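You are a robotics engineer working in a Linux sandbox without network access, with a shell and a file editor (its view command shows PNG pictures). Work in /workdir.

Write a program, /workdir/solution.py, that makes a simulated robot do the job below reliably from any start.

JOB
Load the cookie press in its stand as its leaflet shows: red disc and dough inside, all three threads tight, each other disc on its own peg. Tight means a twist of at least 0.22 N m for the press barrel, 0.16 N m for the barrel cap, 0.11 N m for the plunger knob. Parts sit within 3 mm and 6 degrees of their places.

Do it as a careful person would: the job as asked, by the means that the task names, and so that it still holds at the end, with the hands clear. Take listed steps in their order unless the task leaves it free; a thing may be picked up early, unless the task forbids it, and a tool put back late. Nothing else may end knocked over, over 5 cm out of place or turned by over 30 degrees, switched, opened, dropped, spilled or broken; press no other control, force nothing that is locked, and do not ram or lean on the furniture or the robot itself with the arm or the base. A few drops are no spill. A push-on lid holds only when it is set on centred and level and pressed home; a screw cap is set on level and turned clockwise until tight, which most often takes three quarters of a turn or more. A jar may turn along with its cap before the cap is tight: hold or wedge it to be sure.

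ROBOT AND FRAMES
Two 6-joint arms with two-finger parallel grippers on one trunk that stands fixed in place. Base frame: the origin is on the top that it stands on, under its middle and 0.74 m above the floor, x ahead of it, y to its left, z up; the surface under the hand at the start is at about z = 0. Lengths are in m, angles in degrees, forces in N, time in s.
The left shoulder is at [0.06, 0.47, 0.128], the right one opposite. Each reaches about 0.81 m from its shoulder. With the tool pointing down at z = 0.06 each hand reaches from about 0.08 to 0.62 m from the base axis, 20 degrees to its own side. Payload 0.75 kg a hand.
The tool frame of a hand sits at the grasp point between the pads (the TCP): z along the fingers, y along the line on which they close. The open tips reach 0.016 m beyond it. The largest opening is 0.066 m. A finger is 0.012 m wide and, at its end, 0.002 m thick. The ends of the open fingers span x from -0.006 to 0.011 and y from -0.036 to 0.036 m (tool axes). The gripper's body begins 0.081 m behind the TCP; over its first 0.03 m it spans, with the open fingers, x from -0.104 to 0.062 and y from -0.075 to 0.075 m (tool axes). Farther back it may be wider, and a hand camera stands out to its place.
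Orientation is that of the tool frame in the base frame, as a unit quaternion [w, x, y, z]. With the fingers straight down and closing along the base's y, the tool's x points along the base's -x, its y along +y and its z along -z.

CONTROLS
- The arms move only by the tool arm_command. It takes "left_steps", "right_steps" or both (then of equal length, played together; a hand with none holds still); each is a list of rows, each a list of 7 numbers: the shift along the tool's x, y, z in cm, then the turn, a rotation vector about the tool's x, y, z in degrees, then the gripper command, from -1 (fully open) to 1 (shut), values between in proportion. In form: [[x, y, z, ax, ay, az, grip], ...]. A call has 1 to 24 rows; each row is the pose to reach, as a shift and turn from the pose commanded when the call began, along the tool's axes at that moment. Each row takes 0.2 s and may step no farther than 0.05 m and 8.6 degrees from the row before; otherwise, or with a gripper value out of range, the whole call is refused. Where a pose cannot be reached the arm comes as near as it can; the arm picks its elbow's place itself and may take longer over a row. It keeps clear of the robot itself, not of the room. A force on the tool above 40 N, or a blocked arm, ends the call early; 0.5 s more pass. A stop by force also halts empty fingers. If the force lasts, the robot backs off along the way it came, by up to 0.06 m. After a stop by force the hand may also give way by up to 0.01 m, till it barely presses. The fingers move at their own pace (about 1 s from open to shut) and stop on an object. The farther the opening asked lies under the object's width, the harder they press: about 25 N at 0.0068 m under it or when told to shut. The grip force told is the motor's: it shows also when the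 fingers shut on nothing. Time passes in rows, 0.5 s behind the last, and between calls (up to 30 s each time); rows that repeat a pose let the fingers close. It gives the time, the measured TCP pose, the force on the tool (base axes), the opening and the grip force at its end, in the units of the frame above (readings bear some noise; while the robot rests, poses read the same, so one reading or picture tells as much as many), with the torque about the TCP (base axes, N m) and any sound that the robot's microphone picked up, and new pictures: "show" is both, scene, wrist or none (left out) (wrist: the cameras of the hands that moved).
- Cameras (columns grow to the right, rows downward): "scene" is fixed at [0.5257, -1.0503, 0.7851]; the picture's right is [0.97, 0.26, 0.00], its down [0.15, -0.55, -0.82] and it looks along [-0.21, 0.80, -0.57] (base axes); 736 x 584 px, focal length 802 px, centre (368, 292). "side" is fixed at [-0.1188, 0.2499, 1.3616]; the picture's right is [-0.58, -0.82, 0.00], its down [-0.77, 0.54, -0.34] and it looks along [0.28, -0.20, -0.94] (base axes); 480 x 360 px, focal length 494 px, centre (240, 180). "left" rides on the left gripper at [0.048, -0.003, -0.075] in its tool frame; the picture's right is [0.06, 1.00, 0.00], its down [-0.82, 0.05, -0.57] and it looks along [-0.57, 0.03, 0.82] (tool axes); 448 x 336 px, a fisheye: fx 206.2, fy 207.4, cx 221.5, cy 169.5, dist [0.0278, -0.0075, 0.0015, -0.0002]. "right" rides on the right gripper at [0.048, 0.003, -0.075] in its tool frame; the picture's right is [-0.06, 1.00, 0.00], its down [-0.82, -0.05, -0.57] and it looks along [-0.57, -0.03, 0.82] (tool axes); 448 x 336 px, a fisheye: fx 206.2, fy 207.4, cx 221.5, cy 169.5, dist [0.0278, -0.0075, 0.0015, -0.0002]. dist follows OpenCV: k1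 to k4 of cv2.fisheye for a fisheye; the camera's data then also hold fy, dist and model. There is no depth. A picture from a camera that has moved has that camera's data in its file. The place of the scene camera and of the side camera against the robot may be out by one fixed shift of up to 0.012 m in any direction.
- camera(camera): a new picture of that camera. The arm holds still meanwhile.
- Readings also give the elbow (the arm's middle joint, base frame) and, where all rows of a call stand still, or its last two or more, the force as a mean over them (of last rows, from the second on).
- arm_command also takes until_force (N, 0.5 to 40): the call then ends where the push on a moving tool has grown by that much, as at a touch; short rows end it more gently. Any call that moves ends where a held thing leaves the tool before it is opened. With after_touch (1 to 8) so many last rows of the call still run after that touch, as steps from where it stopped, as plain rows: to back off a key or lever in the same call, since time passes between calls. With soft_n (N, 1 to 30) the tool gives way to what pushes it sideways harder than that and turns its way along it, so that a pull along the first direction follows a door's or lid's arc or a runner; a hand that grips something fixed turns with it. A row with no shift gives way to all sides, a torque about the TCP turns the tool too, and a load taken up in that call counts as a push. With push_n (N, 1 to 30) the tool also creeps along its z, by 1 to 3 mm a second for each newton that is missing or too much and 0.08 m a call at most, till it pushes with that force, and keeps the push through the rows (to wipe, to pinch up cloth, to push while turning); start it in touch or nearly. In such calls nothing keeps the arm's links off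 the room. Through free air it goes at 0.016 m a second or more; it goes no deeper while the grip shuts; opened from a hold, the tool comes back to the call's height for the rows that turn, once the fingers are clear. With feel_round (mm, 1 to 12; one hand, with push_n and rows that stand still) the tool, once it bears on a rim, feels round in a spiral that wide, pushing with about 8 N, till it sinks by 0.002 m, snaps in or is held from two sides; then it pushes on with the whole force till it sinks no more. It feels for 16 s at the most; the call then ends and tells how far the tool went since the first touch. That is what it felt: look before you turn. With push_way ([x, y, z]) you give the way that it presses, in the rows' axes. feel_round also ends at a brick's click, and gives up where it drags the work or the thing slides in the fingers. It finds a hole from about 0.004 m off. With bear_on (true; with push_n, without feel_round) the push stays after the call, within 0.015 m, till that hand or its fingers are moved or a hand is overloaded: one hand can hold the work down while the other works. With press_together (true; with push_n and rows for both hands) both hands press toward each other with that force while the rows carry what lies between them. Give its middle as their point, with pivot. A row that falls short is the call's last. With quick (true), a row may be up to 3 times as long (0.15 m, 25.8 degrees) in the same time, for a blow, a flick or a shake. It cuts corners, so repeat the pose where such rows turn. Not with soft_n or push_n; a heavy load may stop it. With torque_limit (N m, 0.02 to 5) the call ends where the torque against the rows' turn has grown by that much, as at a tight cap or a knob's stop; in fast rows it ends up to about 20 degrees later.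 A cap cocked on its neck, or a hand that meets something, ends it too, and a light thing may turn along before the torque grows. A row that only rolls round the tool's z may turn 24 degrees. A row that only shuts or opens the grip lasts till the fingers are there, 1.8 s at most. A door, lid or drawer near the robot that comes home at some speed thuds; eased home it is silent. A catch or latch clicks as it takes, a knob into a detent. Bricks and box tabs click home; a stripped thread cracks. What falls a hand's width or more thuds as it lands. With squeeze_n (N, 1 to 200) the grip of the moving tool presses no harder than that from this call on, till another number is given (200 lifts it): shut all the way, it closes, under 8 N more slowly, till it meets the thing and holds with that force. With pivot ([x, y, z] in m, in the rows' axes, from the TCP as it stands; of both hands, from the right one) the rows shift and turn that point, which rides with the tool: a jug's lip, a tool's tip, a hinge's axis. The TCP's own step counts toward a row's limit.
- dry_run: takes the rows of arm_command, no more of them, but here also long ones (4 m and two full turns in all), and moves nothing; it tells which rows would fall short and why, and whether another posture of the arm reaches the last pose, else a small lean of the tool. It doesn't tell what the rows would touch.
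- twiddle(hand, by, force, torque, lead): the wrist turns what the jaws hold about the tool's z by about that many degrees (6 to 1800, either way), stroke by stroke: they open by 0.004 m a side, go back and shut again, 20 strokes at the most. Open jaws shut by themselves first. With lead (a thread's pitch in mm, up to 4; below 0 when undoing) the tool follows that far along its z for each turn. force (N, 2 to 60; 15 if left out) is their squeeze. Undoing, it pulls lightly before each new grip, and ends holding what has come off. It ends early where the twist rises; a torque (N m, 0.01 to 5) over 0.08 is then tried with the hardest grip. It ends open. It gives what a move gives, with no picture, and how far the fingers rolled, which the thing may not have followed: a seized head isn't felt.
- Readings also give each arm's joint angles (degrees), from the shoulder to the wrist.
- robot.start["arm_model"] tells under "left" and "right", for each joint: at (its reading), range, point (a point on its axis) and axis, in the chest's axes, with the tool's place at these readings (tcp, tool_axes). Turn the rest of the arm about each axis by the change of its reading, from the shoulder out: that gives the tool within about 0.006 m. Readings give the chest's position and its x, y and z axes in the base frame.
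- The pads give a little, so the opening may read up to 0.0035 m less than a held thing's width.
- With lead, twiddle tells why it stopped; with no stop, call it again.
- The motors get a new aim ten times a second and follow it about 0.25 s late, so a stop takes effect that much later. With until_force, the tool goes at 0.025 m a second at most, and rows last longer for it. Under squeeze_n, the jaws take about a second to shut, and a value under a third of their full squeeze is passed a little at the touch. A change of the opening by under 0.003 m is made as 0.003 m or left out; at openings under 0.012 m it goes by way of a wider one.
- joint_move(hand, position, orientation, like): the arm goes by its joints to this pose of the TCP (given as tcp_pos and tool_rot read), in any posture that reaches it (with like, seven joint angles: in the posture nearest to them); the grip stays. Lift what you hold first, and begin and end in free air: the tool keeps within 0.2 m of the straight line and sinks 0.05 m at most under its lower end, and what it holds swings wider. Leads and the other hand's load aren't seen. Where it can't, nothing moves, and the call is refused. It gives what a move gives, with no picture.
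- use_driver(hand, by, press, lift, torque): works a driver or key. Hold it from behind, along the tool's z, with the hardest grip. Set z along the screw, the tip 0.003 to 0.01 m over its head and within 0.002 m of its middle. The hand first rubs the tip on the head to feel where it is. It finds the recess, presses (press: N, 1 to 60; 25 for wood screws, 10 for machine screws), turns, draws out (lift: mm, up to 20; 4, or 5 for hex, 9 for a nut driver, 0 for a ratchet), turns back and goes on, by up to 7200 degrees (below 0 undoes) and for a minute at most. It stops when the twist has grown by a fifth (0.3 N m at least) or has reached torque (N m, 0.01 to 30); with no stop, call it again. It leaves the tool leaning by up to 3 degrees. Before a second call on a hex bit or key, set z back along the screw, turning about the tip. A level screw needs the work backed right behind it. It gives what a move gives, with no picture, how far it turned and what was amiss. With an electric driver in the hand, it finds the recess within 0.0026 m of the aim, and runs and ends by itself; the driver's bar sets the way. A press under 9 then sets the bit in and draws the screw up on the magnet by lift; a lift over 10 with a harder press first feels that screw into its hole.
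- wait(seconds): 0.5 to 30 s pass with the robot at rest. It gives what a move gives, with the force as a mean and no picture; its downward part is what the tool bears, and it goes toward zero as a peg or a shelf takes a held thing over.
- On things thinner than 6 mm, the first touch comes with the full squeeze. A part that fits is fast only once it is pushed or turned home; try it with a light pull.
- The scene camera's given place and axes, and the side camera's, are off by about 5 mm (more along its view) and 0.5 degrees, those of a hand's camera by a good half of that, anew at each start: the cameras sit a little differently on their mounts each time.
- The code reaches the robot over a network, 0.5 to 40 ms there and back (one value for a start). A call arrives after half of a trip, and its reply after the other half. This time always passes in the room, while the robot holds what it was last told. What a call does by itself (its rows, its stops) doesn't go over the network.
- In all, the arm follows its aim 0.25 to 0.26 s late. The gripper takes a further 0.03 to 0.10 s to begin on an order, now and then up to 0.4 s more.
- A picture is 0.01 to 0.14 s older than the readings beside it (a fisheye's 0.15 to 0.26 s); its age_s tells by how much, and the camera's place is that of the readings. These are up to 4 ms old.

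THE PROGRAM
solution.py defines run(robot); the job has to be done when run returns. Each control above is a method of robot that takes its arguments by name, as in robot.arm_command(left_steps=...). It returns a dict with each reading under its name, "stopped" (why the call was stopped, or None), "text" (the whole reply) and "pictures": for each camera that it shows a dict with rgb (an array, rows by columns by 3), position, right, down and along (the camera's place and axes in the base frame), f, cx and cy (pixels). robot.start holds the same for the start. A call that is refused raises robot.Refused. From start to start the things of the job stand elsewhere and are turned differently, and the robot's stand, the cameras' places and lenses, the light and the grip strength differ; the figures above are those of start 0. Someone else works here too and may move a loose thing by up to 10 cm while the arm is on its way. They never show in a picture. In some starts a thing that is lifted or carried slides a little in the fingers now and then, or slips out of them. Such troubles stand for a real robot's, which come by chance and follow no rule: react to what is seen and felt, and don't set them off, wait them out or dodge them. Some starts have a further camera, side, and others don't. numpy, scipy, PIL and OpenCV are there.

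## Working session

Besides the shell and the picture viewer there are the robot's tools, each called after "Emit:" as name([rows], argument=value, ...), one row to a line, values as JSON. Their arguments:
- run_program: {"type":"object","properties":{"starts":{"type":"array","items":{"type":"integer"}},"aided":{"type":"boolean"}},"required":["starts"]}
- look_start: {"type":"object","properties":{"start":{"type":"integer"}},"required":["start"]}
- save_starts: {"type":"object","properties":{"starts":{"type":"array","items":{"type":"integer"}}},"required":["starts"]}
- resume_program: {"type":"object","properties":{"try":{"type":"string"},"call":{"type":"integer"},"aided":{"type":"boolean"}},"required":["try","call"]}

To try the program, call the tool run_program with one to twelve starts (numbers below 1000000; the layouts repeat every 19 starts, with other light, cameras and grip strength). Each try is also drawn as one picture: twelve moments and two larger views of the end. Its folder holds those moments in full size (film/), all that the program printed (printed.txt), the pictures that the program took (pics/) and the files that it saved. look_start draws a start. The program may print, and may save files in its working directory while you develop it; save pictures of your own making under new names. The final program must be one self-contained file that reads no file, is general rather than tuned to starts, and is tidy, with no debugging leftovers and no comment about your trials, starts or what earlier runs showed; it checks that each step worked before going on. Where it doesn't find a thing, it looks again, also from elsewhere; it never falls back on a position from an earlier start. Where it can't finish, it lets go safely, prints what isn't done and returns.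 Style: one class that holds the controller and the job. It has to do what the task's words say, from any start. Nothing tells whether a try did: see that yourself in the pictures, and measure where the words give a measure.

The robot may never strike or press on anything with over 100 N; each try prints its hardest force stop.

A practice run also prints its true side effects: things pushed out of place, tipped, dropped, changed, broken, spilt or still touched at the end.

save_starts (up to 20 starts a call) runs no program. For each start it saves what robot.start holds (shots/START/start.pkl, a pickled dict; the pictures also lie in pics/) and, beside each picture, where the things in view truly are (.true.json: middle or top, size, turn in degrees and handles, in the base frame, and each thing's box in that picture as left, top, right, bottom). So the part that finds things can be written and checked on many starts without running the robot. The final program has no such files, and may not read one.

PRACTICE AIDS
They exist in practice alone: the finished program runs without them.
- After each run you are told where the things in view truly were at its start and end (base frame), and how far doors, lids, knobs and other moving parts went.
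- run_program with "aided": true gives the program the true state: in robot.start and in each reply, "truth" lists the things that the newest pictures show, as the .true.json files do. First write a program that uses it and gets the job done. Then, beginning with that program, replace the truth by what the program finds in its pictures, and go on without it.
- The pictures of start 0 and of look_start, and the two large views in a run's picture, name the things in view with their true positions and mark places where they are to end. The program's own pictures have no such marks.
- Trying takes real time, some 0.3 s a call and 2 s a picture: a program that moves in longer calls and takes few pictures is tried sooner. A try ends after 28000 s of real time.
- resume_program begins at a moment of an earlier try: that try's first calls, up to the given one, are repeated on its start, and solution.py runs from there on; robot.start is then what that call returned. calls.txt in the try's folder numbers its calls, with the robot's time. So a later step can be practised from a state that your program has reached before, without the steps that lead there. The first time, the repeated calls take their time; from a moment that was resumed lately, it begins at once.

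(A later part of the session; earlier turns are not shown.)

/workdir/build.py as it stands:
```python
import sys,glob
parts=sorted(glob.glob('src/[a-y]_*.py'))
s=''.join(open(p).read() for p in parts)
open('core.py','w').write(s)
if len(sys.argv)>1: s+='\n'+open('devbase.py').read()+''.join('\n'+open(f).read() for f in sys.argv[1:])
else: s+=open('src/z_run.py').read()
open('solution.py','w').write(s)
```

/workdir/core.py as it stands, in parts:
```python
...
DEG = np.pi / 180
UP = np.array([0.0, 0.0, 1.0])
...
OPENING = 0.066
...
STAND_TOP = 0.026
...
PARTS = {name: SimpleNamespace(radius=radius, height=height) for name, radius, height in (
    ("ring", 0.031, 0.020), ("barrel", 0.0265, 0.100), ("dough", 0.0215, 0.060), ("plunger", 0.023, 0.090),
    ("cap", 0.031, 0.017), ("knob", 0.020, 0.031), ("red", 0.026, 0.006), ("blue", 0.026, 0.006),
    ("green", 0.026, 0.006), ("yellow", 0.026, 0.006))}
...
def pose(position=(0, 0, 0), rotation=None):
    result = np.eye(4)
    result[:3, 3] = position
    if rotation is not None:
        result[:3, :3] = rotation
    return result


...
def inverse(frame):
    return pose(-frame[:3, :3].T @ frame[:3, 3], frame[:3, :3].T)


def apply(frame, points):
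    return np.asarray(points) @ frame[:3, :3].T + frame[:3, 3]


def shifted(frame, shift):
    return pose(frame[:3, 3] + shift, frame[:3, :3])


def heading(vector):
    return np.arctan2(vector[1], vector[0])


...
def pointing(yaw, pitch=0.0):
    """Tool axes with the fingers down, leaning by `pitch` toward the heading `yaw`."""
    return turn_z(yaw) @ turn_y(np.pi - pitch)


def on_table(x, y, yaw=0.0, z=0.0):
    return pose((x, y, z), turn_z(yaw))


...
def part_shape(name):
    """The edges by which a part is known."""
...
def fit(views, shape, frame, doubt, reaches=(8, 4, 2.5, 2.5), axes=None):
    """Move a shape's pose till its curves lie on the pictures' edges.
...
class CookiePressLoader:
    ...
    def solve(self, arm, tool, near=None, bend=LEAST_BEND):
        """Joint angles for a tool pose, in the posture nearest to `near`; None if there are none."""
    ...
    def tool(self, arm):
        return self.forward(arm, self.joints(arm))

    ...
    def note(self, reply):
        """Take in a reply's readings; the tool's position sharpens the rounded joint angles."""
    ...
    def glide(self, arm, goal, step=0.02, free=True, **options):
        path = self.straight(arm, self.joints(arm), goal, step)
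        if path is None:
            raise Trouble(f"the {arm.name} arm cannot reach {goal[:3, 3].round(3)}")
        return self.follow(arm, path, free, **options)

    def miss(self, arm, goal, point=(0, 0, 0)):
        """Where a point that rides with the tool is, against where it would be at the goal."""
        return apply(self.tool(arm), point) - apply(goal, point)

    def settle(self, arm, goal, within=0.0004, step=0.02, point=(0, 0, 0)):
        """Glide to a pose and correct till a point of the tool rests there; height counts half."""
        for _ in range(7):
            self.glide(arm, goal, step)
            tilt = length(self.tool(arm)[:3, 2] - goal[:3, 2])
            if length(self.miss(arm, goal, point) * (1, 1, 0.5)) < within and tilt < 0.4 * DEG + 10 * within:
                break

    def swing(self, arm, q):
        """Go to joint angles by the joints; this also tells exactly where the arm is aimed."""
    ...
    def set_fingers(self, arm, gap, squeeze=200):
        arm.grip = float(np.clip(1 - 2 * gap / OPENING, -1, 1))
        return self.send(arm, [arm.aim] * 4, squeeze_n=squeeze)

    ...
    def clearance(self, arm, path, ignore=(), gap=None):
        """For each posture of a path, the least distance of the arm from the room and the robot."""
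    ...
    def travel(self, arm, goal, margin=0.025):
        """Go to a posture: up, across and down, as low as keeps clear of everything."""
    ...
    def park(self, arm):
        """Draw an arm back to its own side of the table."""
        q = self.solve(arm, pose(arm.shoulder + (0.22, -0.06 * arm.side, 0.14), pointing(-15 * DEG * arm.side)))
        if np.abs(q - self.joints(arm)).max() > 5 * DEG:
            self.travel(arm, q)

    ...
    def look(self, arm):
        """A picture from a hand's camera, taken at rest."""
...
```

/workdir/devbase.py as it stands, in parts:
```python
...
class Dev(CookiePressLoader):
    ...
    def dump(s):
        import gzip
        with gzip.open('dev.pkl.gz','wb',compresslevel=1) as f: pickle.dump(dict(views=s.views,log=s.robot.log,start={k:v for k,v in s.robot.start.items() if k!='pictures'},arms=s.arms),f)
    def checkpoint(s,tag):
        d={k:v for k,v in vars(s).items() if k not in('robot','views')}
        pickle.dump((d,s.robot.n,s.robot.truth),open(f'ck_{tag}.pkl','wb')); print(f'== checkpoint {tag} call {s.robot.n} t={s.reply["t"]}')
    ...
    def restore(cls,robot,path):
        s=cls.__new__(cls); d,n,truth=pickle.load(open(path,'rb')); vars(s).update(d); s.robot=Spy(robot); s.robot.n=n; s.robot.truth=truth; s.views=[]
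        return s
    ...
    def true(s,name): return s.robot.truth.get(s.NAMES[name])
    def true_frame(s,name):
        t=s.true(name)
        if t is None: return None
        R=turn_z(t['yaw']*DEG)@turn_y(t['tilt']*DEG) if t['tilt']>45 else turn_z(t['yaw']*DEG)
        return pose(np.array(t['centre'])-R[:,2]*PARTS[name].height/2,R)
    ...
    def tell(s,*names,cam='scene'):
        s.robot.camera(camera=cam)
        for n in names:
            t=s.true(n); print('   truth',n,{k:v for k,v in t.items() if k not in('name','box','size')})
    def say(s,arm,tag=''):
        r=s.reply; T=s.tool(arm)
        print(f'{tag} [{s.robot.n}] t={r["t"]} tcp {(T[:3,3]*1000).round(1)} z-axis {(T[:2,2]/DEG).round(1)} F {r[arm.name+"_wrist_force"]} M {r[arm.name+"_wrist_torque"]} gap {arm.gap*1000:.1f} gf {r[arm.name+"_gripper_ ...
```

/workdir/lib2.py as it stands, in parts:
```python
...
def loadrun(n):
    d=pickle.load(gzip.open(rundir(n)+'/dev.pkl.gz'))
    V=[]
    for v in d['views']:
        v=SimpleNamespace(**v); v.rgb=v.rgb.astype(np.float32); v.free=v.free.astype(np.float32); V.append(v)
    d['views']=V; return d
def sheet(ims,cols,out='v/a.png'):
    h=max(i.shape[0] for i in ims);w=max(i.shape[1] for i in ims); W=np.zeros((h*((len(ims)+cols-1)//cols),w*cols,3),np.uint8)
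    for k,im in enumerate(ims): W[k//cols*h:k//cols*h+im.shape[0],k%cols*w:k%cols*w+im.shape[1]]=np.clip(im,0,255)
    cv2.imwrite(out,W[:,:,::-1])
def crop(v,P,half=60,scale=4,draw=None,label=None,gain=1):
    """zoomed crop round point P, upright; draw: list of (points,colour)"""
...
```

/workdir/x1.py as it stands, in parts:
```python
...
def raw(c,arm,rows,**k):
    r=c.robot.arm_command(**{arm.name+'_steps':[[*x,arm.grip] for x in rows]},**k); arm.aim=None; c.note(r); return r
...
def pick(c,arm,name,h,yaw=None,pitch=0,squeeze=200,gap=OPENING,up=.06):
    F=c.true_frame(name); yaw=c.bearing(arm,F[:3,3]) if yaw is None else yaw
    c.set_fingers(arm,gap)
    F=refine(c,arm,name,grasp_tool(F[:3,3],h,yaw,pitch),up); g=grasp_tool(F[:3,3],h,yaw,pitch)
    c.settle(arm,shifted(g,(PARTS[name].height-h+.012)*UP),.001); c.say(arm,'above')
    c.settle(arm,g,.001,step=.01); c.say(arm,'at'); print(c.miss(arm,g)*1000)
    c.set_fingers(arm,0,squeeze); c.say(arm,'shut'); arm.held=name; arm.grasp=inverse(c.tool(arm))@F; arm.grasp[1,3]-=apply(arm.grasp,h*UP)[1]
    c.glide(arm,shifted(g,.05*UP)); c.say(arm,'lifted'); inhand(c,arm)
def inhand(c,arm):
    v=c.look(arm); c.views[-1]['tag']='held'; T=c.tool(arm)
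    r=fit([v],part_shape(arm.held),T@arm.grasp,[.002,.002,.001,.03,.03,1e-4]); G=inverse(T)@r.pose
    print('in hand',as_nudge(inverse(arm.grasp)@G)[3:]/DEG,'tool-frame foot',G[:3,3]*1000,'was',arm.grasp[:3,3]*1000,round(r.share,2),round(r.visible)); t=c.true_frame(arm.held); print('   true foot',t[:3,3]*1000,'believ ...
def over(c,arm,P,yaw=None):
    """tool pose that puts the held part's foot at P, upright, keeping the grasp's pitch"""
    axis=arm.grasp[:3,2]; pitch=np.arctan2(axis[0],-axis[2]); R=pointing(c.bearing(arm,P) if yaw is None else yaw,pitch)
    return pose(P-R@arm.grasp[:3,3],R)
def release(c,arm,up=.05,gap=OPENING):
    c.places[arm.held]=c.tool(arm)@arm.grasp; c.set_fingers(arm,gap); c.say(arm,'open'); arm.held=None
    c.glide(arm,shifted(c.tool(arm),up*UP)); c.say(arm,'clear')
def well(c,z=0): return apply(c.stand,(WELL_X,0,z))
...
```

Emit:
resume_program(try="013_start0", call=84, aided=true)

```text
start 0: the program ran to its end; ended at 238 s after 102 calls; force stops 0; side effects: press ring is still touched; picture: runs/015_start0/film.png
truly, at the start (base frame, m): press stand middle [0.207, -0.053, 0.028], turned 155.0 degrees; nose ring middle [0.43, 0.34, 0.01], turned -38.0 degrees; blue disc middle [0.234, -0.242, 0.016], turned -112.0 degrees; red disc middle [0.302, -0.269, 0.016], turned -112.0 degrees; green disc middle [0.371, -0.297, 0.016], turned -112.0 degrees; yellow disc middle [0.44, -0.324, 0.016], turned -112.0 degrees; chilled dough log middle [0.257, 0.248, 0.034], turned -75.0 degrees; press plunger middle [0.138, 0.116, 0.045], turned 68.0 degrees; press barrel middle [0.481, 0.205, 0.026], turned -3.0 degrees; barrel cap middle [0.26, 0.122, 0.009], turned 176.0 degrees; plunger knob middle [0.39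, 0.127, 0.016], turned -73.0 degrees; white saucer middle [0.257, 0.248, 0.007], turned -75.0 degrees; ribbed drainer middle [0.337, -0.283, 0.007], turned -112.0 degrees; press leaflet middle [0.634, -0.03, 0.133], turned -90.0 degrees
truly, at the end (base frame, m): press stand middle [0.219, -0.059, 0.028], turned 154.0 degrees; nose ring middle [0.27, -0.081, 0.055], turned -72.0 degrees; blue disc middle [0.234, -0.242, 0.016], turned -112.0 degrees; red disc middle [0.302, -0.269, 0.016], turned -112.0 degrees; green disc middle [0.371, -0.297, 0.016], turned -112.0 degrees; yellow disc middle [0.44, -0.324, 0.016], turned -112.0 degrees; chilled dough log middle [0.257, 0.248, 0.034], turned -75.0 degrees; press plunger middle [0.138, 0.116, 0.045], turned 68.0 degrees; press barrel middle [0.481, 0.205, 0.026], turned -3.0 degrees; barrel cap middle [0.26, 0.122, 0.009], turned 176.0 degrees; plunger knob middle [0.39, 0.127, 0.016], turned -73.0 degrees; ribbed drainer middle [0.337, -0.283, 0.007], turned -112.0 degrees; white saucer middle [0.257, 0.248, 0.007], turned -75.0 degrees; press leaflet middle [0.634, -0.03, 0.133], turned -90.0 degrees
] gap 61.1 gf 25.1 stop None
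lifted [105] t=109.0 tcp [371.4  21.5  73.3] z-axis [ 7.9 12.5] F [0.7, 0.4, -2.1] M [0.04, -0.04, 0.02] gap 61.1 gf 25.3 stop None
in hand [-0.14 -0.68 -0.  ] tool-frame foot [ 6.79 -0.82 23.28] was [ 6.87  0.06 22.71] 0.59 95
   true foot [374.  20.  52.] believed [370.98  20.99  50.07] tilt 0
== checkpoint ring call 107 t=110.0
--- 0 plain [-0.08  0.5   3.34]
 [114] t=117.9 tcp [272.4 -69.6  43.6] z-axis [ -6.8 -12.7] F [-2.3, -4.7, 19.7] M [-0.13, 0.12, 0.0] gap 61.1 gf 25.6 stop None
  rel [-0.2   0.16 -2.56]
--- 0 push [-0.07  0.43  3.13]
 [123] t=127.4 tcp [272.  -71.4  43.6] z-axis [ -6.5 -12.1] F [0.6, 3.1, 4.9] M [-0.13, -0.09, -0.04] gap 60.9 gf 25.0 stop None
  rel [-0.61 -1.67 -2.55]
--- 0 feel [-1.18 -1.22  0.63]
   [133 arm_command t=153.4] the right tool went since the first touch: [0.0038, -0.0002, -0.0002]
 [133] t=153.4 tcp [274.8 -72.5  43.5] z-axis [ -6.3 -11.8] F [-2.0, 3.7, 12.5] M [-0.23, -0.27, -0.03] gap 60.9 gf 25.4 stop None
  rel [ 2.19 -2.75 -2.64]
--- 0.0015 plain [1.1  0.7  2.13]
 [140] t=160.5 tcp [274.2 -67.8  43.5] z-axis [ -6.9 -12.7] F [-1.5, -3.0, 20.6] M [-0.14, 0.39, -0.02] gap 61.1 gf 24.7 stop None
  rel [ 1.61  2.   -2.71]
--- 0.0015 push [1.07 1.07 3.11]
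 [148] t=169.1 tcp [272.7 -70.6  43.7] z-axis [ -6.6 -12.2] F [0.4, 1.8, 5.2] M [-0.09, 0.17, 0.02] gap 61.1 gf 24.8 stop None
  rel [ 0.11 -0.83 -2.43]
--- 0.0015 feel [1.29 0.97 3.12]
   [155 arm_command t=191.9] the right tool went since the first touch: [0.0053, -0.0019, -0.0003]
 [155] t=191.9 tcp [278.9 -70.4  43.5] z-axis [ -6.9 -12. ] F [-0.7, 5.7, 8.7] M [0.1, 0.3, -0.11] gap 61.1 gf 24.5 stop None
  rel [ 6.28 -0.69 -2.71]
--- 0.003 plain [1.9  1.54 1.32]
 [165] t=201.7 tcp [275.  -67.2  43.6] z-axis [ -6.9 -12.8] F [-0.7, -1.8, 17.1] M [0.0, 0.58, 0.13] gap 61.1 gf 25.1 stop None
  rel [ 2.39  2.56 -2.59]
--- 0.003 push [2.16 1.27 0.92]
 [175] t=212.1 tcp [275.6 -67.3  43.6] z-axis [ -6.4 -11.8] F [0.4, 0.6, 6.6] M [-0.08, 0.22, 0.04] gap 60.9 gf 24.9 stop None
  rel [ 2.98  2.45 -2.58]
--- 0.003 feel [2.67 2.12 2.17]
   [182 arm_command t=235.6] the right tool went since the first touch: [0.0046, -0.001, -0.0002]
 [182] t=235.6 tcp [280.4 -69.   43.6] z-axis [ -6.3 -10.7] F [-0.9, 6.0, 8.3] M [0.12, 0.29, -0.1] gap 61.1 gf 24.6 stop None
  rel [ 7.8   0.79 -2.53]
in hand [1.57 3.02 0.65] tool-frame foot [ 7.57  3.71 22.72] was [ 6.87  0.06 22.71] 0.36 97
   true foot [270. -81.  45.] believed [265.49 -83.83  40.03] tilt 2
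```

```bash
cd /workdir && cat > e4.py <<'EOF'
def run(robot):
    c=Dev.restore(robot,'/workdir/runs/015_start0/ck_ring.pkl'); L,R=c.arms
    def cmp(tag):
        c.robot.camera(camera='scene'); t=c.true('ring'); print('   ',tag,'true',(np.array(t['centre'])*1000-[0,0,10]),'believed',(c.tool(R)@R.grasp)[:3,3]*1000,'tilt',t['tilt'],'stand',c.true('stand')['centre'])
    try:
        g=over(c,R,well(c,STAND_TOP)); c.travel(R,c.solve(R,shifted(g,.03*UP))); cmp('hover'); inhand(c,R)
        c.settle(R,shifted(g,.003*UP),.0006); cmp('low'); c.look(R); c.views[-1]['tag']='low'
        c.glide(R,shifted(g,-.007*UP),step=.003,free=False); c.say(R); cmp('in'); c.look(R); c.views[-1]['tag']='in'
        release(c,R); c.tell('ring','stand'); c.look(R); c.views[-1]['tag']='after'; c.checkpoint('seated')
    except Exception: traceback.print_exc(file=sys.stdout)
    c.dump()
EOF
python3 build.py x1.py e4.py
```

```text
(no output)
```

Emit:
resume_program(try="015_start0", call=107, aided=true)

```text
start 0: the program ran to its end; ended at 124 s after 19 calls; force stops 0; side effects: none; picture: runs/016_start0/film.png
truly, at the start (base frame, m): press stand middle [0.207, -0.053, 0.028], turned 155.0 degrees; nose ring middle [0.43, 0.34, 0.01], turned -38.0 degrees; blue disc middle [0.234, -0.242, 0.016], turned -112.0 degrees; red disc middle [0.302, -0.269, 0.016], turned -112.0 degrees; green disc middle [0.371, -0.297, 0.016], turned -112.0 degrees; yellow disc middle [0.44, -0.324, 0.016], turned -112.0 degrees; chilled dough log middle [0.257, 0.248, 0.034], turned -75.0 degrees; press plunger middle [0.138, 0.116, 0.045], turned 68.0 degrees; press barrel middle [0.481, 0.205, 0.026], turned -3.0 degrees; barrel cap middle [0.26, 0.122, 0.009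], turned 176.0 degrees; plunger knob middle [0.39, 0.127, 0.016], turned -73.0 degrees; white saucer middle [0.257, 0.248, 0.007], turned -75.0 degrees; ribbed drainer middle [0.337, -0.283, 0.007], turned -112.0 degrees; press leaflet middle [0.634, -0.03, 0.133], turned -90.0 degrees
truly, at the end (base frame, m): press stand middle [0.208, -0.051, 0.028], turned 156.0 degrees; nose ring middle [0.271, -0.078, 0.032], turned -72.0 degrees; blue disc middle [0.234, -0.242, 0.016], turned -112.0 degrees; red disc middle [0.302, -0.269, 0.016], turned -112.0 degrees; green disc middle [0.371, -0.297, 0.016], turned -112.0 degrees; yellow disc middle [0.44, -0.324, 0.016], turned -112.0 degrees; chilled dough log middle [0.257, 0.248, 0.034], turned -75.0 degrees; press plunger middle [0.138, 0.116, 0.045], turned 68.0 degrees; press barrel middle [0.481, 0.205, 0.026], turned -3.0 degrees; barrel cap middle [0.26, 0.122, 0.009], turned 176.0 degrees; plunger knob middle [0.39, 0.127, 0.016], turned -73.0 degrees; ribbed drainer middle [0.337, -0.283, 0.007], turned -112.0 degrees; white saucer middle [0.257, 0.248, 0.007], turned -75.0 degrees; press leaflet middle [0.634, -0.03, 0.133], turned -90.0 degrees
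    hover true [271. -78.  52.] believed [266.21 -82.08  52.27] tilt 30 stand [0.207, -0.053, 0.028]
in hand [0.98 1.02 0.03] tool-frame foot [ 6.11 -0.99 22.58] was [ 6.87  0.06 22.71] 0.65 94
   true foot [271. -78.  52.] believed [266.   -82.13  52.26] tilt 30
    low true [271. -77.  30.] believed [266.16 -81.01  29.21] tilt 15 stand [0.208, -0.051, 0.028]
 [118] t=117.8 tcp [272.1 -70.1  43.6] z-axis [ -6.8 -12.8] F [-2.1, -1.9, 15.1] M [-0.1, 0.16, 0.03] gap 61.1 gf 25.5 stop None
    in true [271. -78.  24.] believed [266.2  -81.07  23.34] tilt 4 stand [0.208, -0.051, 0.028]
open [122] t=121.2 tcp [273.  -70.5  43.8] z-axis [ -6.7 -12.8] F [1.4, 2.7, 2.2] M [0.0, 0.15, 0.05] gap 66.0 gf 0.0 stop None
clear [123] t=122.5 tcp [272.6 -70.7  90. ] z-axis [ -6.8 -12.9] F [0.3, 0.6, -2.6] M [0.07, 0.0, -0.01] gap 66.0 gf 0.1 stop None
   truth ring {'centre': [0.271, -0.078, 0.032], 'yaw': -72.0, 'tilt': 0, 'foot_top_z': [0.022, 0.042]}
   truth stand {'centre': [0.208, -0.051, 0.028], 'yaw': 156.0, 'tilt': 0, 'foot_top_z': [0.0, 0.055]}
== checkpoint seated call 126 t=123.5
```

```bash
cd /workdir && cat > t11.py <<'EOF'
from lib2 import *
d=loadrun(sys.argv[1]); V=d['views']
if len(sys.argv)>2: V=[v for v in V if str(v.n) in sys.argv[2:]]
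sheet([crop(v,apply(v.tool,(0,0,.02)),110,2.2,label=f"{v.n} {getattr(v,'tag','')}",gain=1.2) for v in V[-12:]],4)
EOF
python3 t11.py 16
```

```text
(no output)
```

View /workdir/v/a.png

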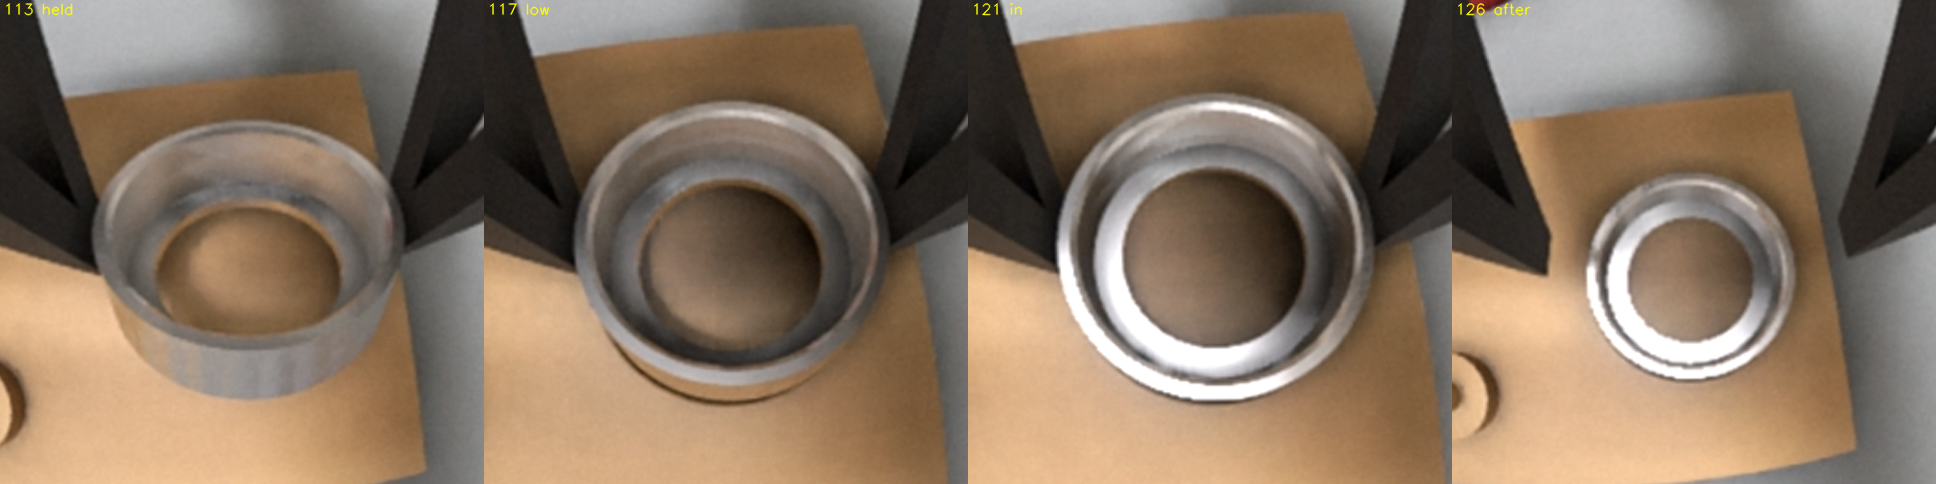

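```bash
cd /workdir && cat >> x1.py <<'EOF'
def cmp(c,arm,tag=''):
    c.robot.camera(camera=arm.name); t=c.true(arm.held); T=c.tool(arm); mid=np.array(t['centre'])+[-.0018,.0006,-.0005]
    print('   ',tag,f't={c.reply["t"]}','true mid in tool',apply(inverse(T),mid)*1000,'believed',apply(arm.grasp,(0,0,PARTS[arm.held].height/2))*1000,'tilt',t['tilt'],'yaw',t['yaw'],'gap',round(arm.gap*1000,1))
EOF
cat > e4.py <<'EOF'
def run(robot):
    c=Dev.restore(robot,'/workdir/runs/015_start0/ck_ring.pkl'); L,R=c.arms
    try:
        cmp(c,R,'start'); c.note(c.robot.wait(seconds=3)); cmp(c,R,'waited')
        T=c.tool(R); c.glide(R,shifted(T,(-.02,-.03,.02)),step=.005); cmp(c,R,'slow')
        g=over(c,R,well(c,STAND_TOP+.05)); c.glide(R,g,step=.008); cmp(c,R,'slow far')
        c.glide(R,shifted(T,(-.02,-.03,.02)),step=.03); cmp(c,R,'fast')
        for k in range(2):
            c.swing(R,c.solve(R,g)); cmp(c,R,'swing')
            c.swing(R,c.solve(R,shifted(T,(-.02,-.03,.02)))); cmp(c,R,'swing')
        c.note(c.robot.wait(seconds=10)); cmp(c,R,'waited')
    except Exception: traceback.print_exc(file=sys.stdout)
    c.dump()
EOF
python3 build.py x1.py e4.py; python3 -c "
from lib2 import *
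d=loadrun(16)
for l in d['log'][:3]: print(l[0],l[1],str(l[2])[:300],l[3].get('right_tcp_pos'))"
```

```text
108 arm_command {'right_steps': [[-0.4883094606628807, -0.048527982716389806, -1.5958296616611671, 0.03357836902308914, -0.05924691575131343, 0.07375808670093716, 1.0], [-0.4883094606628807, -0.048527982716389806, -1.5958296616611671, 0.03357836902308914, -0.05924691575131343, 0.07375808670093716, 1.0]]} [0.373, 0.023, 0.0919]
109 joint_move {'hand': 'right', 'position': [0.2757183892958247, -0.06825852128870538, 0.09220132924296484], 'orientation': [-0.09292204111128186, -0.5080709879838927, 0.8527681928374262, -0.07756142552567563], 'like': [62.60838997928485, 32.23402755376556, 0.0, 70.07788758441448, -1.9240736677200108, 91.46023817 [0.2757, -0.0687, 0.0752]
110 arm_command {'right_steps': [[-0.18535146209366915, 0.1269506106729712, 0.3384202433580702, 0.0015742713944088352, -1.4182371804489573, -0.169854797902809, 1.0], [-0.18535146209366915, 0.1269506106729712, 0.3384202433580702, 0.0015742713944088352, -1.4182371804489573, -0.169854797902809, 1.0]]} [0.275, -0.0699, 0.0721]
```

Emit:
resume_program(try="015_start0", call=107, aided=true)

```text
start 0: the program ran to its end; ended at 137 s after 19 calls; force stops 0; side effects: press ring is still touched; picture: runs/017_start0/film.png
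truly, at the start (base frame, m): press stand middle [0.207, -0.053, 0.028], turned 155.0 degrees; nose ring middle [0.43, 0.34, 0.01], turned -38.0 degrees; blue disc middle [0.234, -0.242, 0.016], turned -112.0 degrees; red disc middle [0.302, -0.269, 0.016], turned -112.0 degrees; green disc middle [0.371, -0.297, 0.016], turned -112.0 degrees; yellow disc middle [0.44, -0.324, 0.016], turned -112.0 degrees; chilled dough log middle [0.257, 0.248, 0.034], turned -75.0 degrees; press plunger middle [0.138, 0.116, 0.045], turned 68.0 degrees; press barrel middle [0.481, 0.205, 0.026], turned -3.0 degrees; barrel cap middle [0.26, 0.122, 0.009], turned 176.0 degrees; plunger knob middle [0.39, 0.127, 0.016], turned -73.0 degrees; white saucer middle [0.257, 0.248, 0.007], turned -75.0 degrees; ribbed drainer middle [0.337, -0.283, 0.007], turned -112.0 degrees; press leaflet middle [0.634, -0.03, 0.133], turned -90.0 degrees
truly, at the end (base frame, m): press stand middle [0.207, -0.053, 0.028], turned 155.0 degrees; nose ring middle [0.351, -0.013, 0.068], turned -77.0 degrees; blue disc middle [0.234, -0.242, 0.016], turned -112.0 degrees; red disc middle [0.302, -0.269, 0.016], turned -112.0 degrees; green disc middle [0.371, -0.297, 0.016], turned -112.0 degrees; yellow disc middle [0.44, -0.324, 0.016], turned -112.0 degrees; chilled dough log middle [0.257, 0.248, 0.034], turned -75.0 degrees; press plunger middle [0.138, 0.116, 0.045], turned 68.0 degrees; press barrel middle [0.481, 0.205, 0.026], turned -3.0 degrees; barrel cap middle [0.26, 0.122, 0.009], turned 176.0 degrees; plunger knob middle [0.39, 0.127, 0.016], turned -73.0 degrees; press leaflet middle [0.634, -0.03, 0.133], turned -90.0 degrees; ribbed drainer middle [0.337, -0.283, 0.007], turned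 -112.0 degrees; white saucer middle [0.257, 0.248, 0.007], turned -75.0 degrees
    start t=110.0 true mid in tool [ 3.58 -1.15 11.76] believed [ 4.29  0.02 13.05] tilt 0 yaw -77.0 gap 61.1
    waited t=113.5 true mid in tool [ 4.14 -1.15 12.42] believed [ 4.29  0.02 13.05] tilt 0 yaw -77.0 gap 61.1
    slow t=116.0 true mid in tool [ 3.94 -1.23 11.71] believed [ 4.29  0.02 13.05] tilt 1 yaw -77.0 gap 61.1
    slow far t=119.4 true mid in tool [ 4.42 -1.2  12.12] believed [ 4.29  0.02 13.05] tilt 30 yaw -69.0 gap 61.1
    fast t=121.5 true mid in tool [ 3.67 -0.99 12.56] believed [ 4.29  0.02 13.05] tilt 0 yaw -77.0 gap 61.1
    swing t=122.8 true mid in tool [ 4.34 -1.08 13.1 ] believed [ 4.29  0.02 13.05] tilt 30 yaw -68.0 gap 61.1
    swing t=124.2 true mid in tool [ 4.38 -0.68 12.61] believed [ 4.29  0.02 13.05] tilt 2 yaw -77.0 gap 61.1
    swing t=125.5 true mid in tool [ 3.7  -1.15 12.31] believed [ 4.29  0.02 13.05] tilt 30 yaw -68.0 gap 61.1
    swing t=126.9 true mid in tool [ 4.69 -1.01 12.35] believed [ 4.29  0.02 13.05] tilt 2 yaw -77.0 gap 61.1
    waited t=137.4 true mid in tool [ 4.58 -0.5  11.41] believed [ 4.29  0.02 13.05] tilt 2 yaw -77.0 gap 61.1
```

```bash
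cd /workdir && sed -i 's/pitch=np.arctan2(axis\[0\],-axis\[2\])/pitch=np.arctan2(-axis[0],-axis[2])/' x1.py && cat > e4.py <<'EOF'
def run(robot):
    c=Dev.restore(robot,'/workdir/runs/015_start0/ck_ring.pkl'); L,R=c.arms
    try:
        for off in (0,.0015,.003):
          for mode in ('plain','push','feel'):
            if off==0 and mode=='feel': continue
            c.robot.camera(camera='scene'); t=c.true('stand'); c.stand=on_table(t['centre'][0]-.0018,t['centre'][1]+.001,t['yaw']*DEG)
            g=over(c,R,well(c,STAND_TOP)); c.travel(R,c.solve(R,shifted(g,.02*UP)))
            h=shifted(g,(off*.8,off*.6,0)); c.settle(R,shifted(h,.004*UP),.0006); m=c.miss(R,g)*1000
            if mode=='plain': c.glide(R,shifted(h,-.006*UP),step=.003,free=False)
            if mode=='push': raw(c,R,[Z]*8,push_n=4,push_way=(-c.tool(R)[2,:3]).tolist())
            if mode=='feel': raw(c,R,[Z]*4,push_n=6,feel_round=4,push_way=(-c.tool(R)[2,:3]).tolist())
            c.robot.camera(camera='scene'); t=c.true('ring')
            print(off,mode,m,'->',c.miss(R,g)*1000,c.reply['right_wrist_force'],'true',t['foot_top_z'],t['tilt'],'stand',c.true('stand')['centre'],c.reply['t'])
            c.glide(R,shifted(c.tool(R),.02*UP),free=False)
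        cmp(c,R)
    except Exception: traceback.print_exc(file=sys.stdout)
    c.dump()
EOF
python3 build.py x1.py e4.py
```

```text
(no output)
```

Emit:
resume_program(try="015_start0", call=107, aided=true)

```text
start 0: the program ran to its end; ended at 206 s after 77 calls; force stops 0; side effects: press ring is still touched; picture: runs/018_start0/film.png
truly, at the start (base frame, m): press stand middle [0.207, -0.053, 0.028], turned 155.0 degrees; nose ring middle [0.43, 0.34, 0.01], turned -38.0 degrees; blue disc middle [0.234, -0.242, 0.016], turned -112.0 degrees; red disc middle [0.302, -0.269, 0.016], turned -112.0 degrees; green disc middle [0.371, -0.297, 0.016], turned -112.0 degrees; yellow disc middle [0.44, -0.324, 0.016], turned -112.0 degrees; chilled dough log middle [0.257, 0.248, 0.034], turned -75.0 degrees; press plunger middle [0.138, 0.116, 0.045], turned 68.0 degrees; press barrel middle [0.481, 0.205, 0.026], turned -3.0 degrees; barrel cap middle [0.26, 0.122, 0.009], turned 176.0 degrees; plunger knob middle [0.39, 0.127, 0.016], turned -73.0 degrees; white saucer middle [0.257, 0.248, 0.007], turned -75.0 degrees; ribbed drainer middle [0.337, -0.283, 0.007], turned -112.0 degrees; press leaflet middle [0.634, -0.03, 0.133], turned -90.0 degrees
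truly, at the end (base frame, m): press stand middle [0.211, -0.051, 0.028], turned 155.0 degrees; nose ring middle [0.274, -0.079, 0.051], turned -70.0 degrees; blue disc middle [0.234, -0.242, 0.016], turned -112.0 degrees; red disc middle [0.302, -0.269, 0.016], turned -112.0 degrees; green disc middle [0.371, -0.297, 0.016], turned -112.0 degrees; yellow disc middle [0.44, -0.324, 0.016], turned -112.0 degrees; chilled dough log middle [0.257, 0.248, 0.034], turned -75.0 degrees; press plunger middle [0.138, 0.116, 0.045], turned 68.0 degrees; press barrel middle [0.481, 0.205, 0.026], turned -3.0 degrees; barrel cap middle [0.26, 0.122, 0.009], turned 176.0 degrees; plunger knob middle [0.39, 0.127, 0.016], turned -73.0 degrees; ribbed drainer middle [0.337, -0.283, 0.007], turned -112.0 degrees; white saucer middle [0.257, 0.248, 0.007], turned -75.0 degrees; press leaflet middle [0.634, -0.03, 0.133], turned -90.0 degrees
0 plain [-0.38  0.07  3.64] -> [-0.21 -0.15 -4.17] [-0.9, 0.9, 5.1] true [0.023, 0.044] 0 stand [0.207, -0.053, 0.028] 116.8
0 push [0.25 0.04 3.33] -> [3.74 5.83 0.47] [0.1, -1.0, 5.6] true [0.026, 0.05] 2 stand [0.206, -0.054, 0.028] 124.3
0.0015 plain [1.04 1.38 4.45] -> [ 0.43  1.99 -3.99] [-1.7, -3.2, 11.9] true [0.021, 0.046] 3 stand [0.207, -0.053, 0.028] 130.6
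0.0015 push [1.31 1.03 2.95] -> [4.23 6.13 0.27] [-2.2, -1.3, 5.5] true [0.026, 0.05] 3 stand [0.207, -0.053, 0.028] 137.3
   [147 arm_command t=160.3] the right tool went since the first touch: [0.0027, -0.0063, -0.0045]
0.0015 feel [1.75 0.98 3.82] -> [ 7.32  0.17 -4.48] [2.3, -0.4, 5.2] true [0.025, 0.05] 3 stand [0.211, -0.053, 0.028] 160.3
0.003 plain [2.01 1.81 3.26] -> [ 2.05  2.77 -4.22] [-0.8, -0.4, 6.2] true [0.025, 0.049] 3 stand [0.21, -0.053, 0.028] 169.0
0.003 push [2.48 1.47 3.35] -> [ 3.76  5.71 -4.32] [-1.8, -1.7, 9.0] true [0.023, 0.052] 6 stand [0.21, -0.053, 0.028] 178.3
   [181 arm_command t=205.0] the right tool went since the first touch: [-0.0008, 0.0013, -0.0004]
0.003 feel [3.   2.22 4.33] -> [ 4.06  7.2  -4.33] [0.3, -0.5, 2.9] true [0.024, 0.051] 5 stand [0.211, -0.051, 0.028] 205.0
     t=206.1 true mid in tool [ 4.24 -0.66  6.79] believed [ 4.29  0.02 13.05] tilt 4 yaw -70.0 gap 60.9
```

```bash
cd /workdir && cat >> x1.py <<'EOF'
def see_ring(c,arm):
    v=c.look(arm); c.views[-1]['tag']='ring'; F=c.true_frame('ring'); r=fit([v],part_shape('ring'),F,[.005,.005,.0003,1e-4,1e-4,1e-4]); print('ring seen',(r.pose[:3,3]-F[:3,3])*1000,round(r.share,2)); c.places['ring']=r.pose; return r.pose[:3,3].copy()
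EOF
cat > e4.py <<'EOF'
def run(robot):
    c=Dev.restore(robot,'/workdir/runs/016_start0/ck_seated.pkl'); L,R=c.arms
    try:
        P=see_ring(c,R)
        pick(c,R,'red',.007,gap=.062); cmp(c,R)
        g=over(c,R,P+.02*UP); c.travel(R,c.solve(R,shifted(g,.02*UP))); inhand(c,R)
        c.settle(R,shifted(g,.003*UP),.0006); c.glide(R,shifted(g,-.003*UP),step=.003,free=False); c.say(R); print(c.miss(R,g)*1000); cmp(c,R)
        release(c,R,gap=.058); c.tell('red','ring',cam='right'); c.look(R); c.checkpoint('red')
        c.park(R)
        F=c.true_frame('barrel'); mid=apply(F,(0,0,.05)); yaw=heading(F[:,2])
        c.set_fingers(L,OPENING)
        def tool(F):
            R_=pointing(heading(F[:,2]),-30*DEG); return pose(apply(F,(0,0,.04))-R_@np.array([.004,0,.011]),R_)
        print(c.clearance(L,[c.solve(L,shifted(tool(F),z*UP)) for z in (0,.03,.06)],ignore=['barrel']) if c.solve(L,shifted(tool(F),.06*UP)) is not None else 'unreachable')
    except Exception: traceback.print_exc(file=sys.stdout)
    c.dump()
EOF
python3 build.py x1.py e4.py
```

```text
(no output)
```

Emit:
resume_program(try="016_start0", call=126, aided=true)

```text
start 0: the program ran to its end; ended at 159 s after 39 calls; force stops 0; side effects: none; picture: runs/019_start0/film.png
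truly, at the start (base frame, m): press stand middle [0.207, -0.053, 0.028], turned 155.0 degrees; nose ring middle [0.43, 0.34, 0.01], turned -38.0 degrees; blue disc middle [0.234, -0.242, 0.016], turned -112.0 degrees; red disc middle [0.302, -0.269, 0.016], turned -112.0 degrees; green disc middle [0.371, -0.297, 0.016], turned -112.0 degrees; yellow disc middle [0.44, -0.324, 0.016], turned -112.0 degrees; chilled dough log middle [0.257, 0.248, 0.034], turned -75.0 degrees; press plunger middle [0.138, 0.116, 0.045], turned 68.0 degrees; press barrel middle [0.481, 0.205, 0.026], turned -3.0 degrees; barrel cap middle [0.26, 0.122, 0.009], turned 176.0 degrees; plunger knob middle [0.39, 0.127, 0.016], turned -73.0 degrees; white saucer middle [0.257, 0.248, 0.007], turned -75.0 degrees; ribbed drainer middle [0.337, -0.283, 0.007], turned -112.0 degrees; press leaflet middle [0.634, -0.03, 0.133], turned -90.0 degrees
truly, at the end (base frame, m): press stand middle [0.208, -0.051, 0.028], turned 156.0 degrees; nose ring middle [0.271, -0.078, 0.032], turned -72.0 degrees; blue disc middle [0.234, -0.242, 0.016], turned -112.0 degrees; red disc middle [0.271, -0.077, 0.028], turned -85.0 degrees; green disc middle [0.371, -0.297, 0.016], turned -112.0 degrees; yellow disc middle [0.44, -0.324, 0.016], turned -112.0 degrees; chilled dough log middle [0.257, 0.248, 0.034], turned -75.0 degrees; press plunger middle [0.138, 0.116, 0.045], turned 68.0 degrees; press barrel middle [0.481, 0.205, 0.026], turned -3.0 degrees; barrel cap middle [0.26, 0.122, 0.009], turned 176.0 degrees; plunger knob middle [0.39, 0.127, 0.016], turned -73.0 degrees; sugar bee middle [0.305, -0.58, 0.038], turned 0.0 degrees; sugar bee middle [0.253, -0.58, 0.038], turned 0.0 degrees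; cake pillar middle [0.357, -0.58, 0.05], turned -90.0 degrees; ribbed drainer middle [0.337, -0.283, 0.007], turned -112.0 degrees; white saucer middle [0.257, 0.248, 0.007], turned -75.0 degrees
ring seen [-2.15  0.19 -0.47] 0.87
red seen [-1.39  0.64 -0.94] 1.0
above [135] t=131.9 tcp [ 303.3 -266.5   39.5] z-axis [-0.1 -0.1] F [-1.9, -1.0, -0.5] M [0.03, -0.02, -0.01] gap 61.9 gf 0.1 stop None
at [139] t=135.8 tcp [ 303.9 -266.    29.3] z-axis [-0.  -0.1] F [1.8, 0.3, 0.5] M [0.03, -0.08, 0.04] gap 61.9 gf 0.1 stop None
[ 0.23 -0.15  0.19]
shut [140] t=137.3 tcp [ 302.8 -266.1   29. ] z-axis [-0.1 -0.2] F [3.0, 1.6, -0.8] M [0.0, -0.03, 0.03] gap 50.5 gf 24.9 stop None
lifted [141] t=138.6 tcp [ 303.1 -265.    78.8] z-axis [-0.1  0.1] F [1.0, 0.3, -1.0] M [0.02, -0.07, -0.01] gap 50.5 gf 24.6 stop None
in hand [-0.09 -0.93 -0.  ] tool-frame foot [ 2.99 -0.67 16.77] was [ 3.04  0.01 16.93] 1.0 47
   true foot [ 303. -268.   63.] believed [ 300.93 -266.77   62.18] tilt 0
     t=139.6 true mid in tool [ 3.23 -0.64 13.61] believed [ 3.05  0.01 13.93] tilt 0 yaw -110.0 gap 50.5
in hand [ 0.1 -0.1  0. ] tool-frame foot [ 3.34 -0.96 16.87] was [ 3.04  0.01 16.93] 1.0 48
   true foot [273. -76.  63.] believed [270.35 -74.84  61.51] tilt 0
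 [157] t=151.4 tcp [271.3 -73.7  57.5] z-axis [-0.2  0.2] F [-0.8, -2.2, 7.9] M [-0.25, -0.12, -0.07] gap 50.4 gf 24.2 stop None
[ 0.95  1.42 -0.93]
     t=151.4 true mid in tool [ 3.83 -0.88 13.  ] believed [ 3.05  0.01 13.93] tilt 0 yaw -88.0 gap 50.4
open [159] t=153.8 tcp [270.6 -72.8  57.6] z-axis [-0.   0.3] F [0.6, 0.5, 1.3] M [-0.09, 0.0, 0.0] gap 58.3 gf 0.0 stop None
clear [160] t=155.1 tcp [271.2 -71.  107.1] z-axis [-0.2  0.1] F [0.1, 0.7, -1.1] M [0.07, -0.02, 0.01] gap 58.3 gf 0.1 stop None
   truth red {'centre': [0.271, -0.077, 0.028], 'yaw': -85.0, 'tilt': 0, 'foot_top_z': [0.025, 0.031]}
   truth ring {'centre': [0.271, -0.078, 0.032], 'yaw': -72.0, 'tilt': 0, 'foot_top_z': [0.022, 0.042]}
== checkpoint red call 163 t=156.1
[-0.01 -0.01  0.  ]
```

```bash
cd /workdir && python3 t11.py 19
```

```text
(no output)
```

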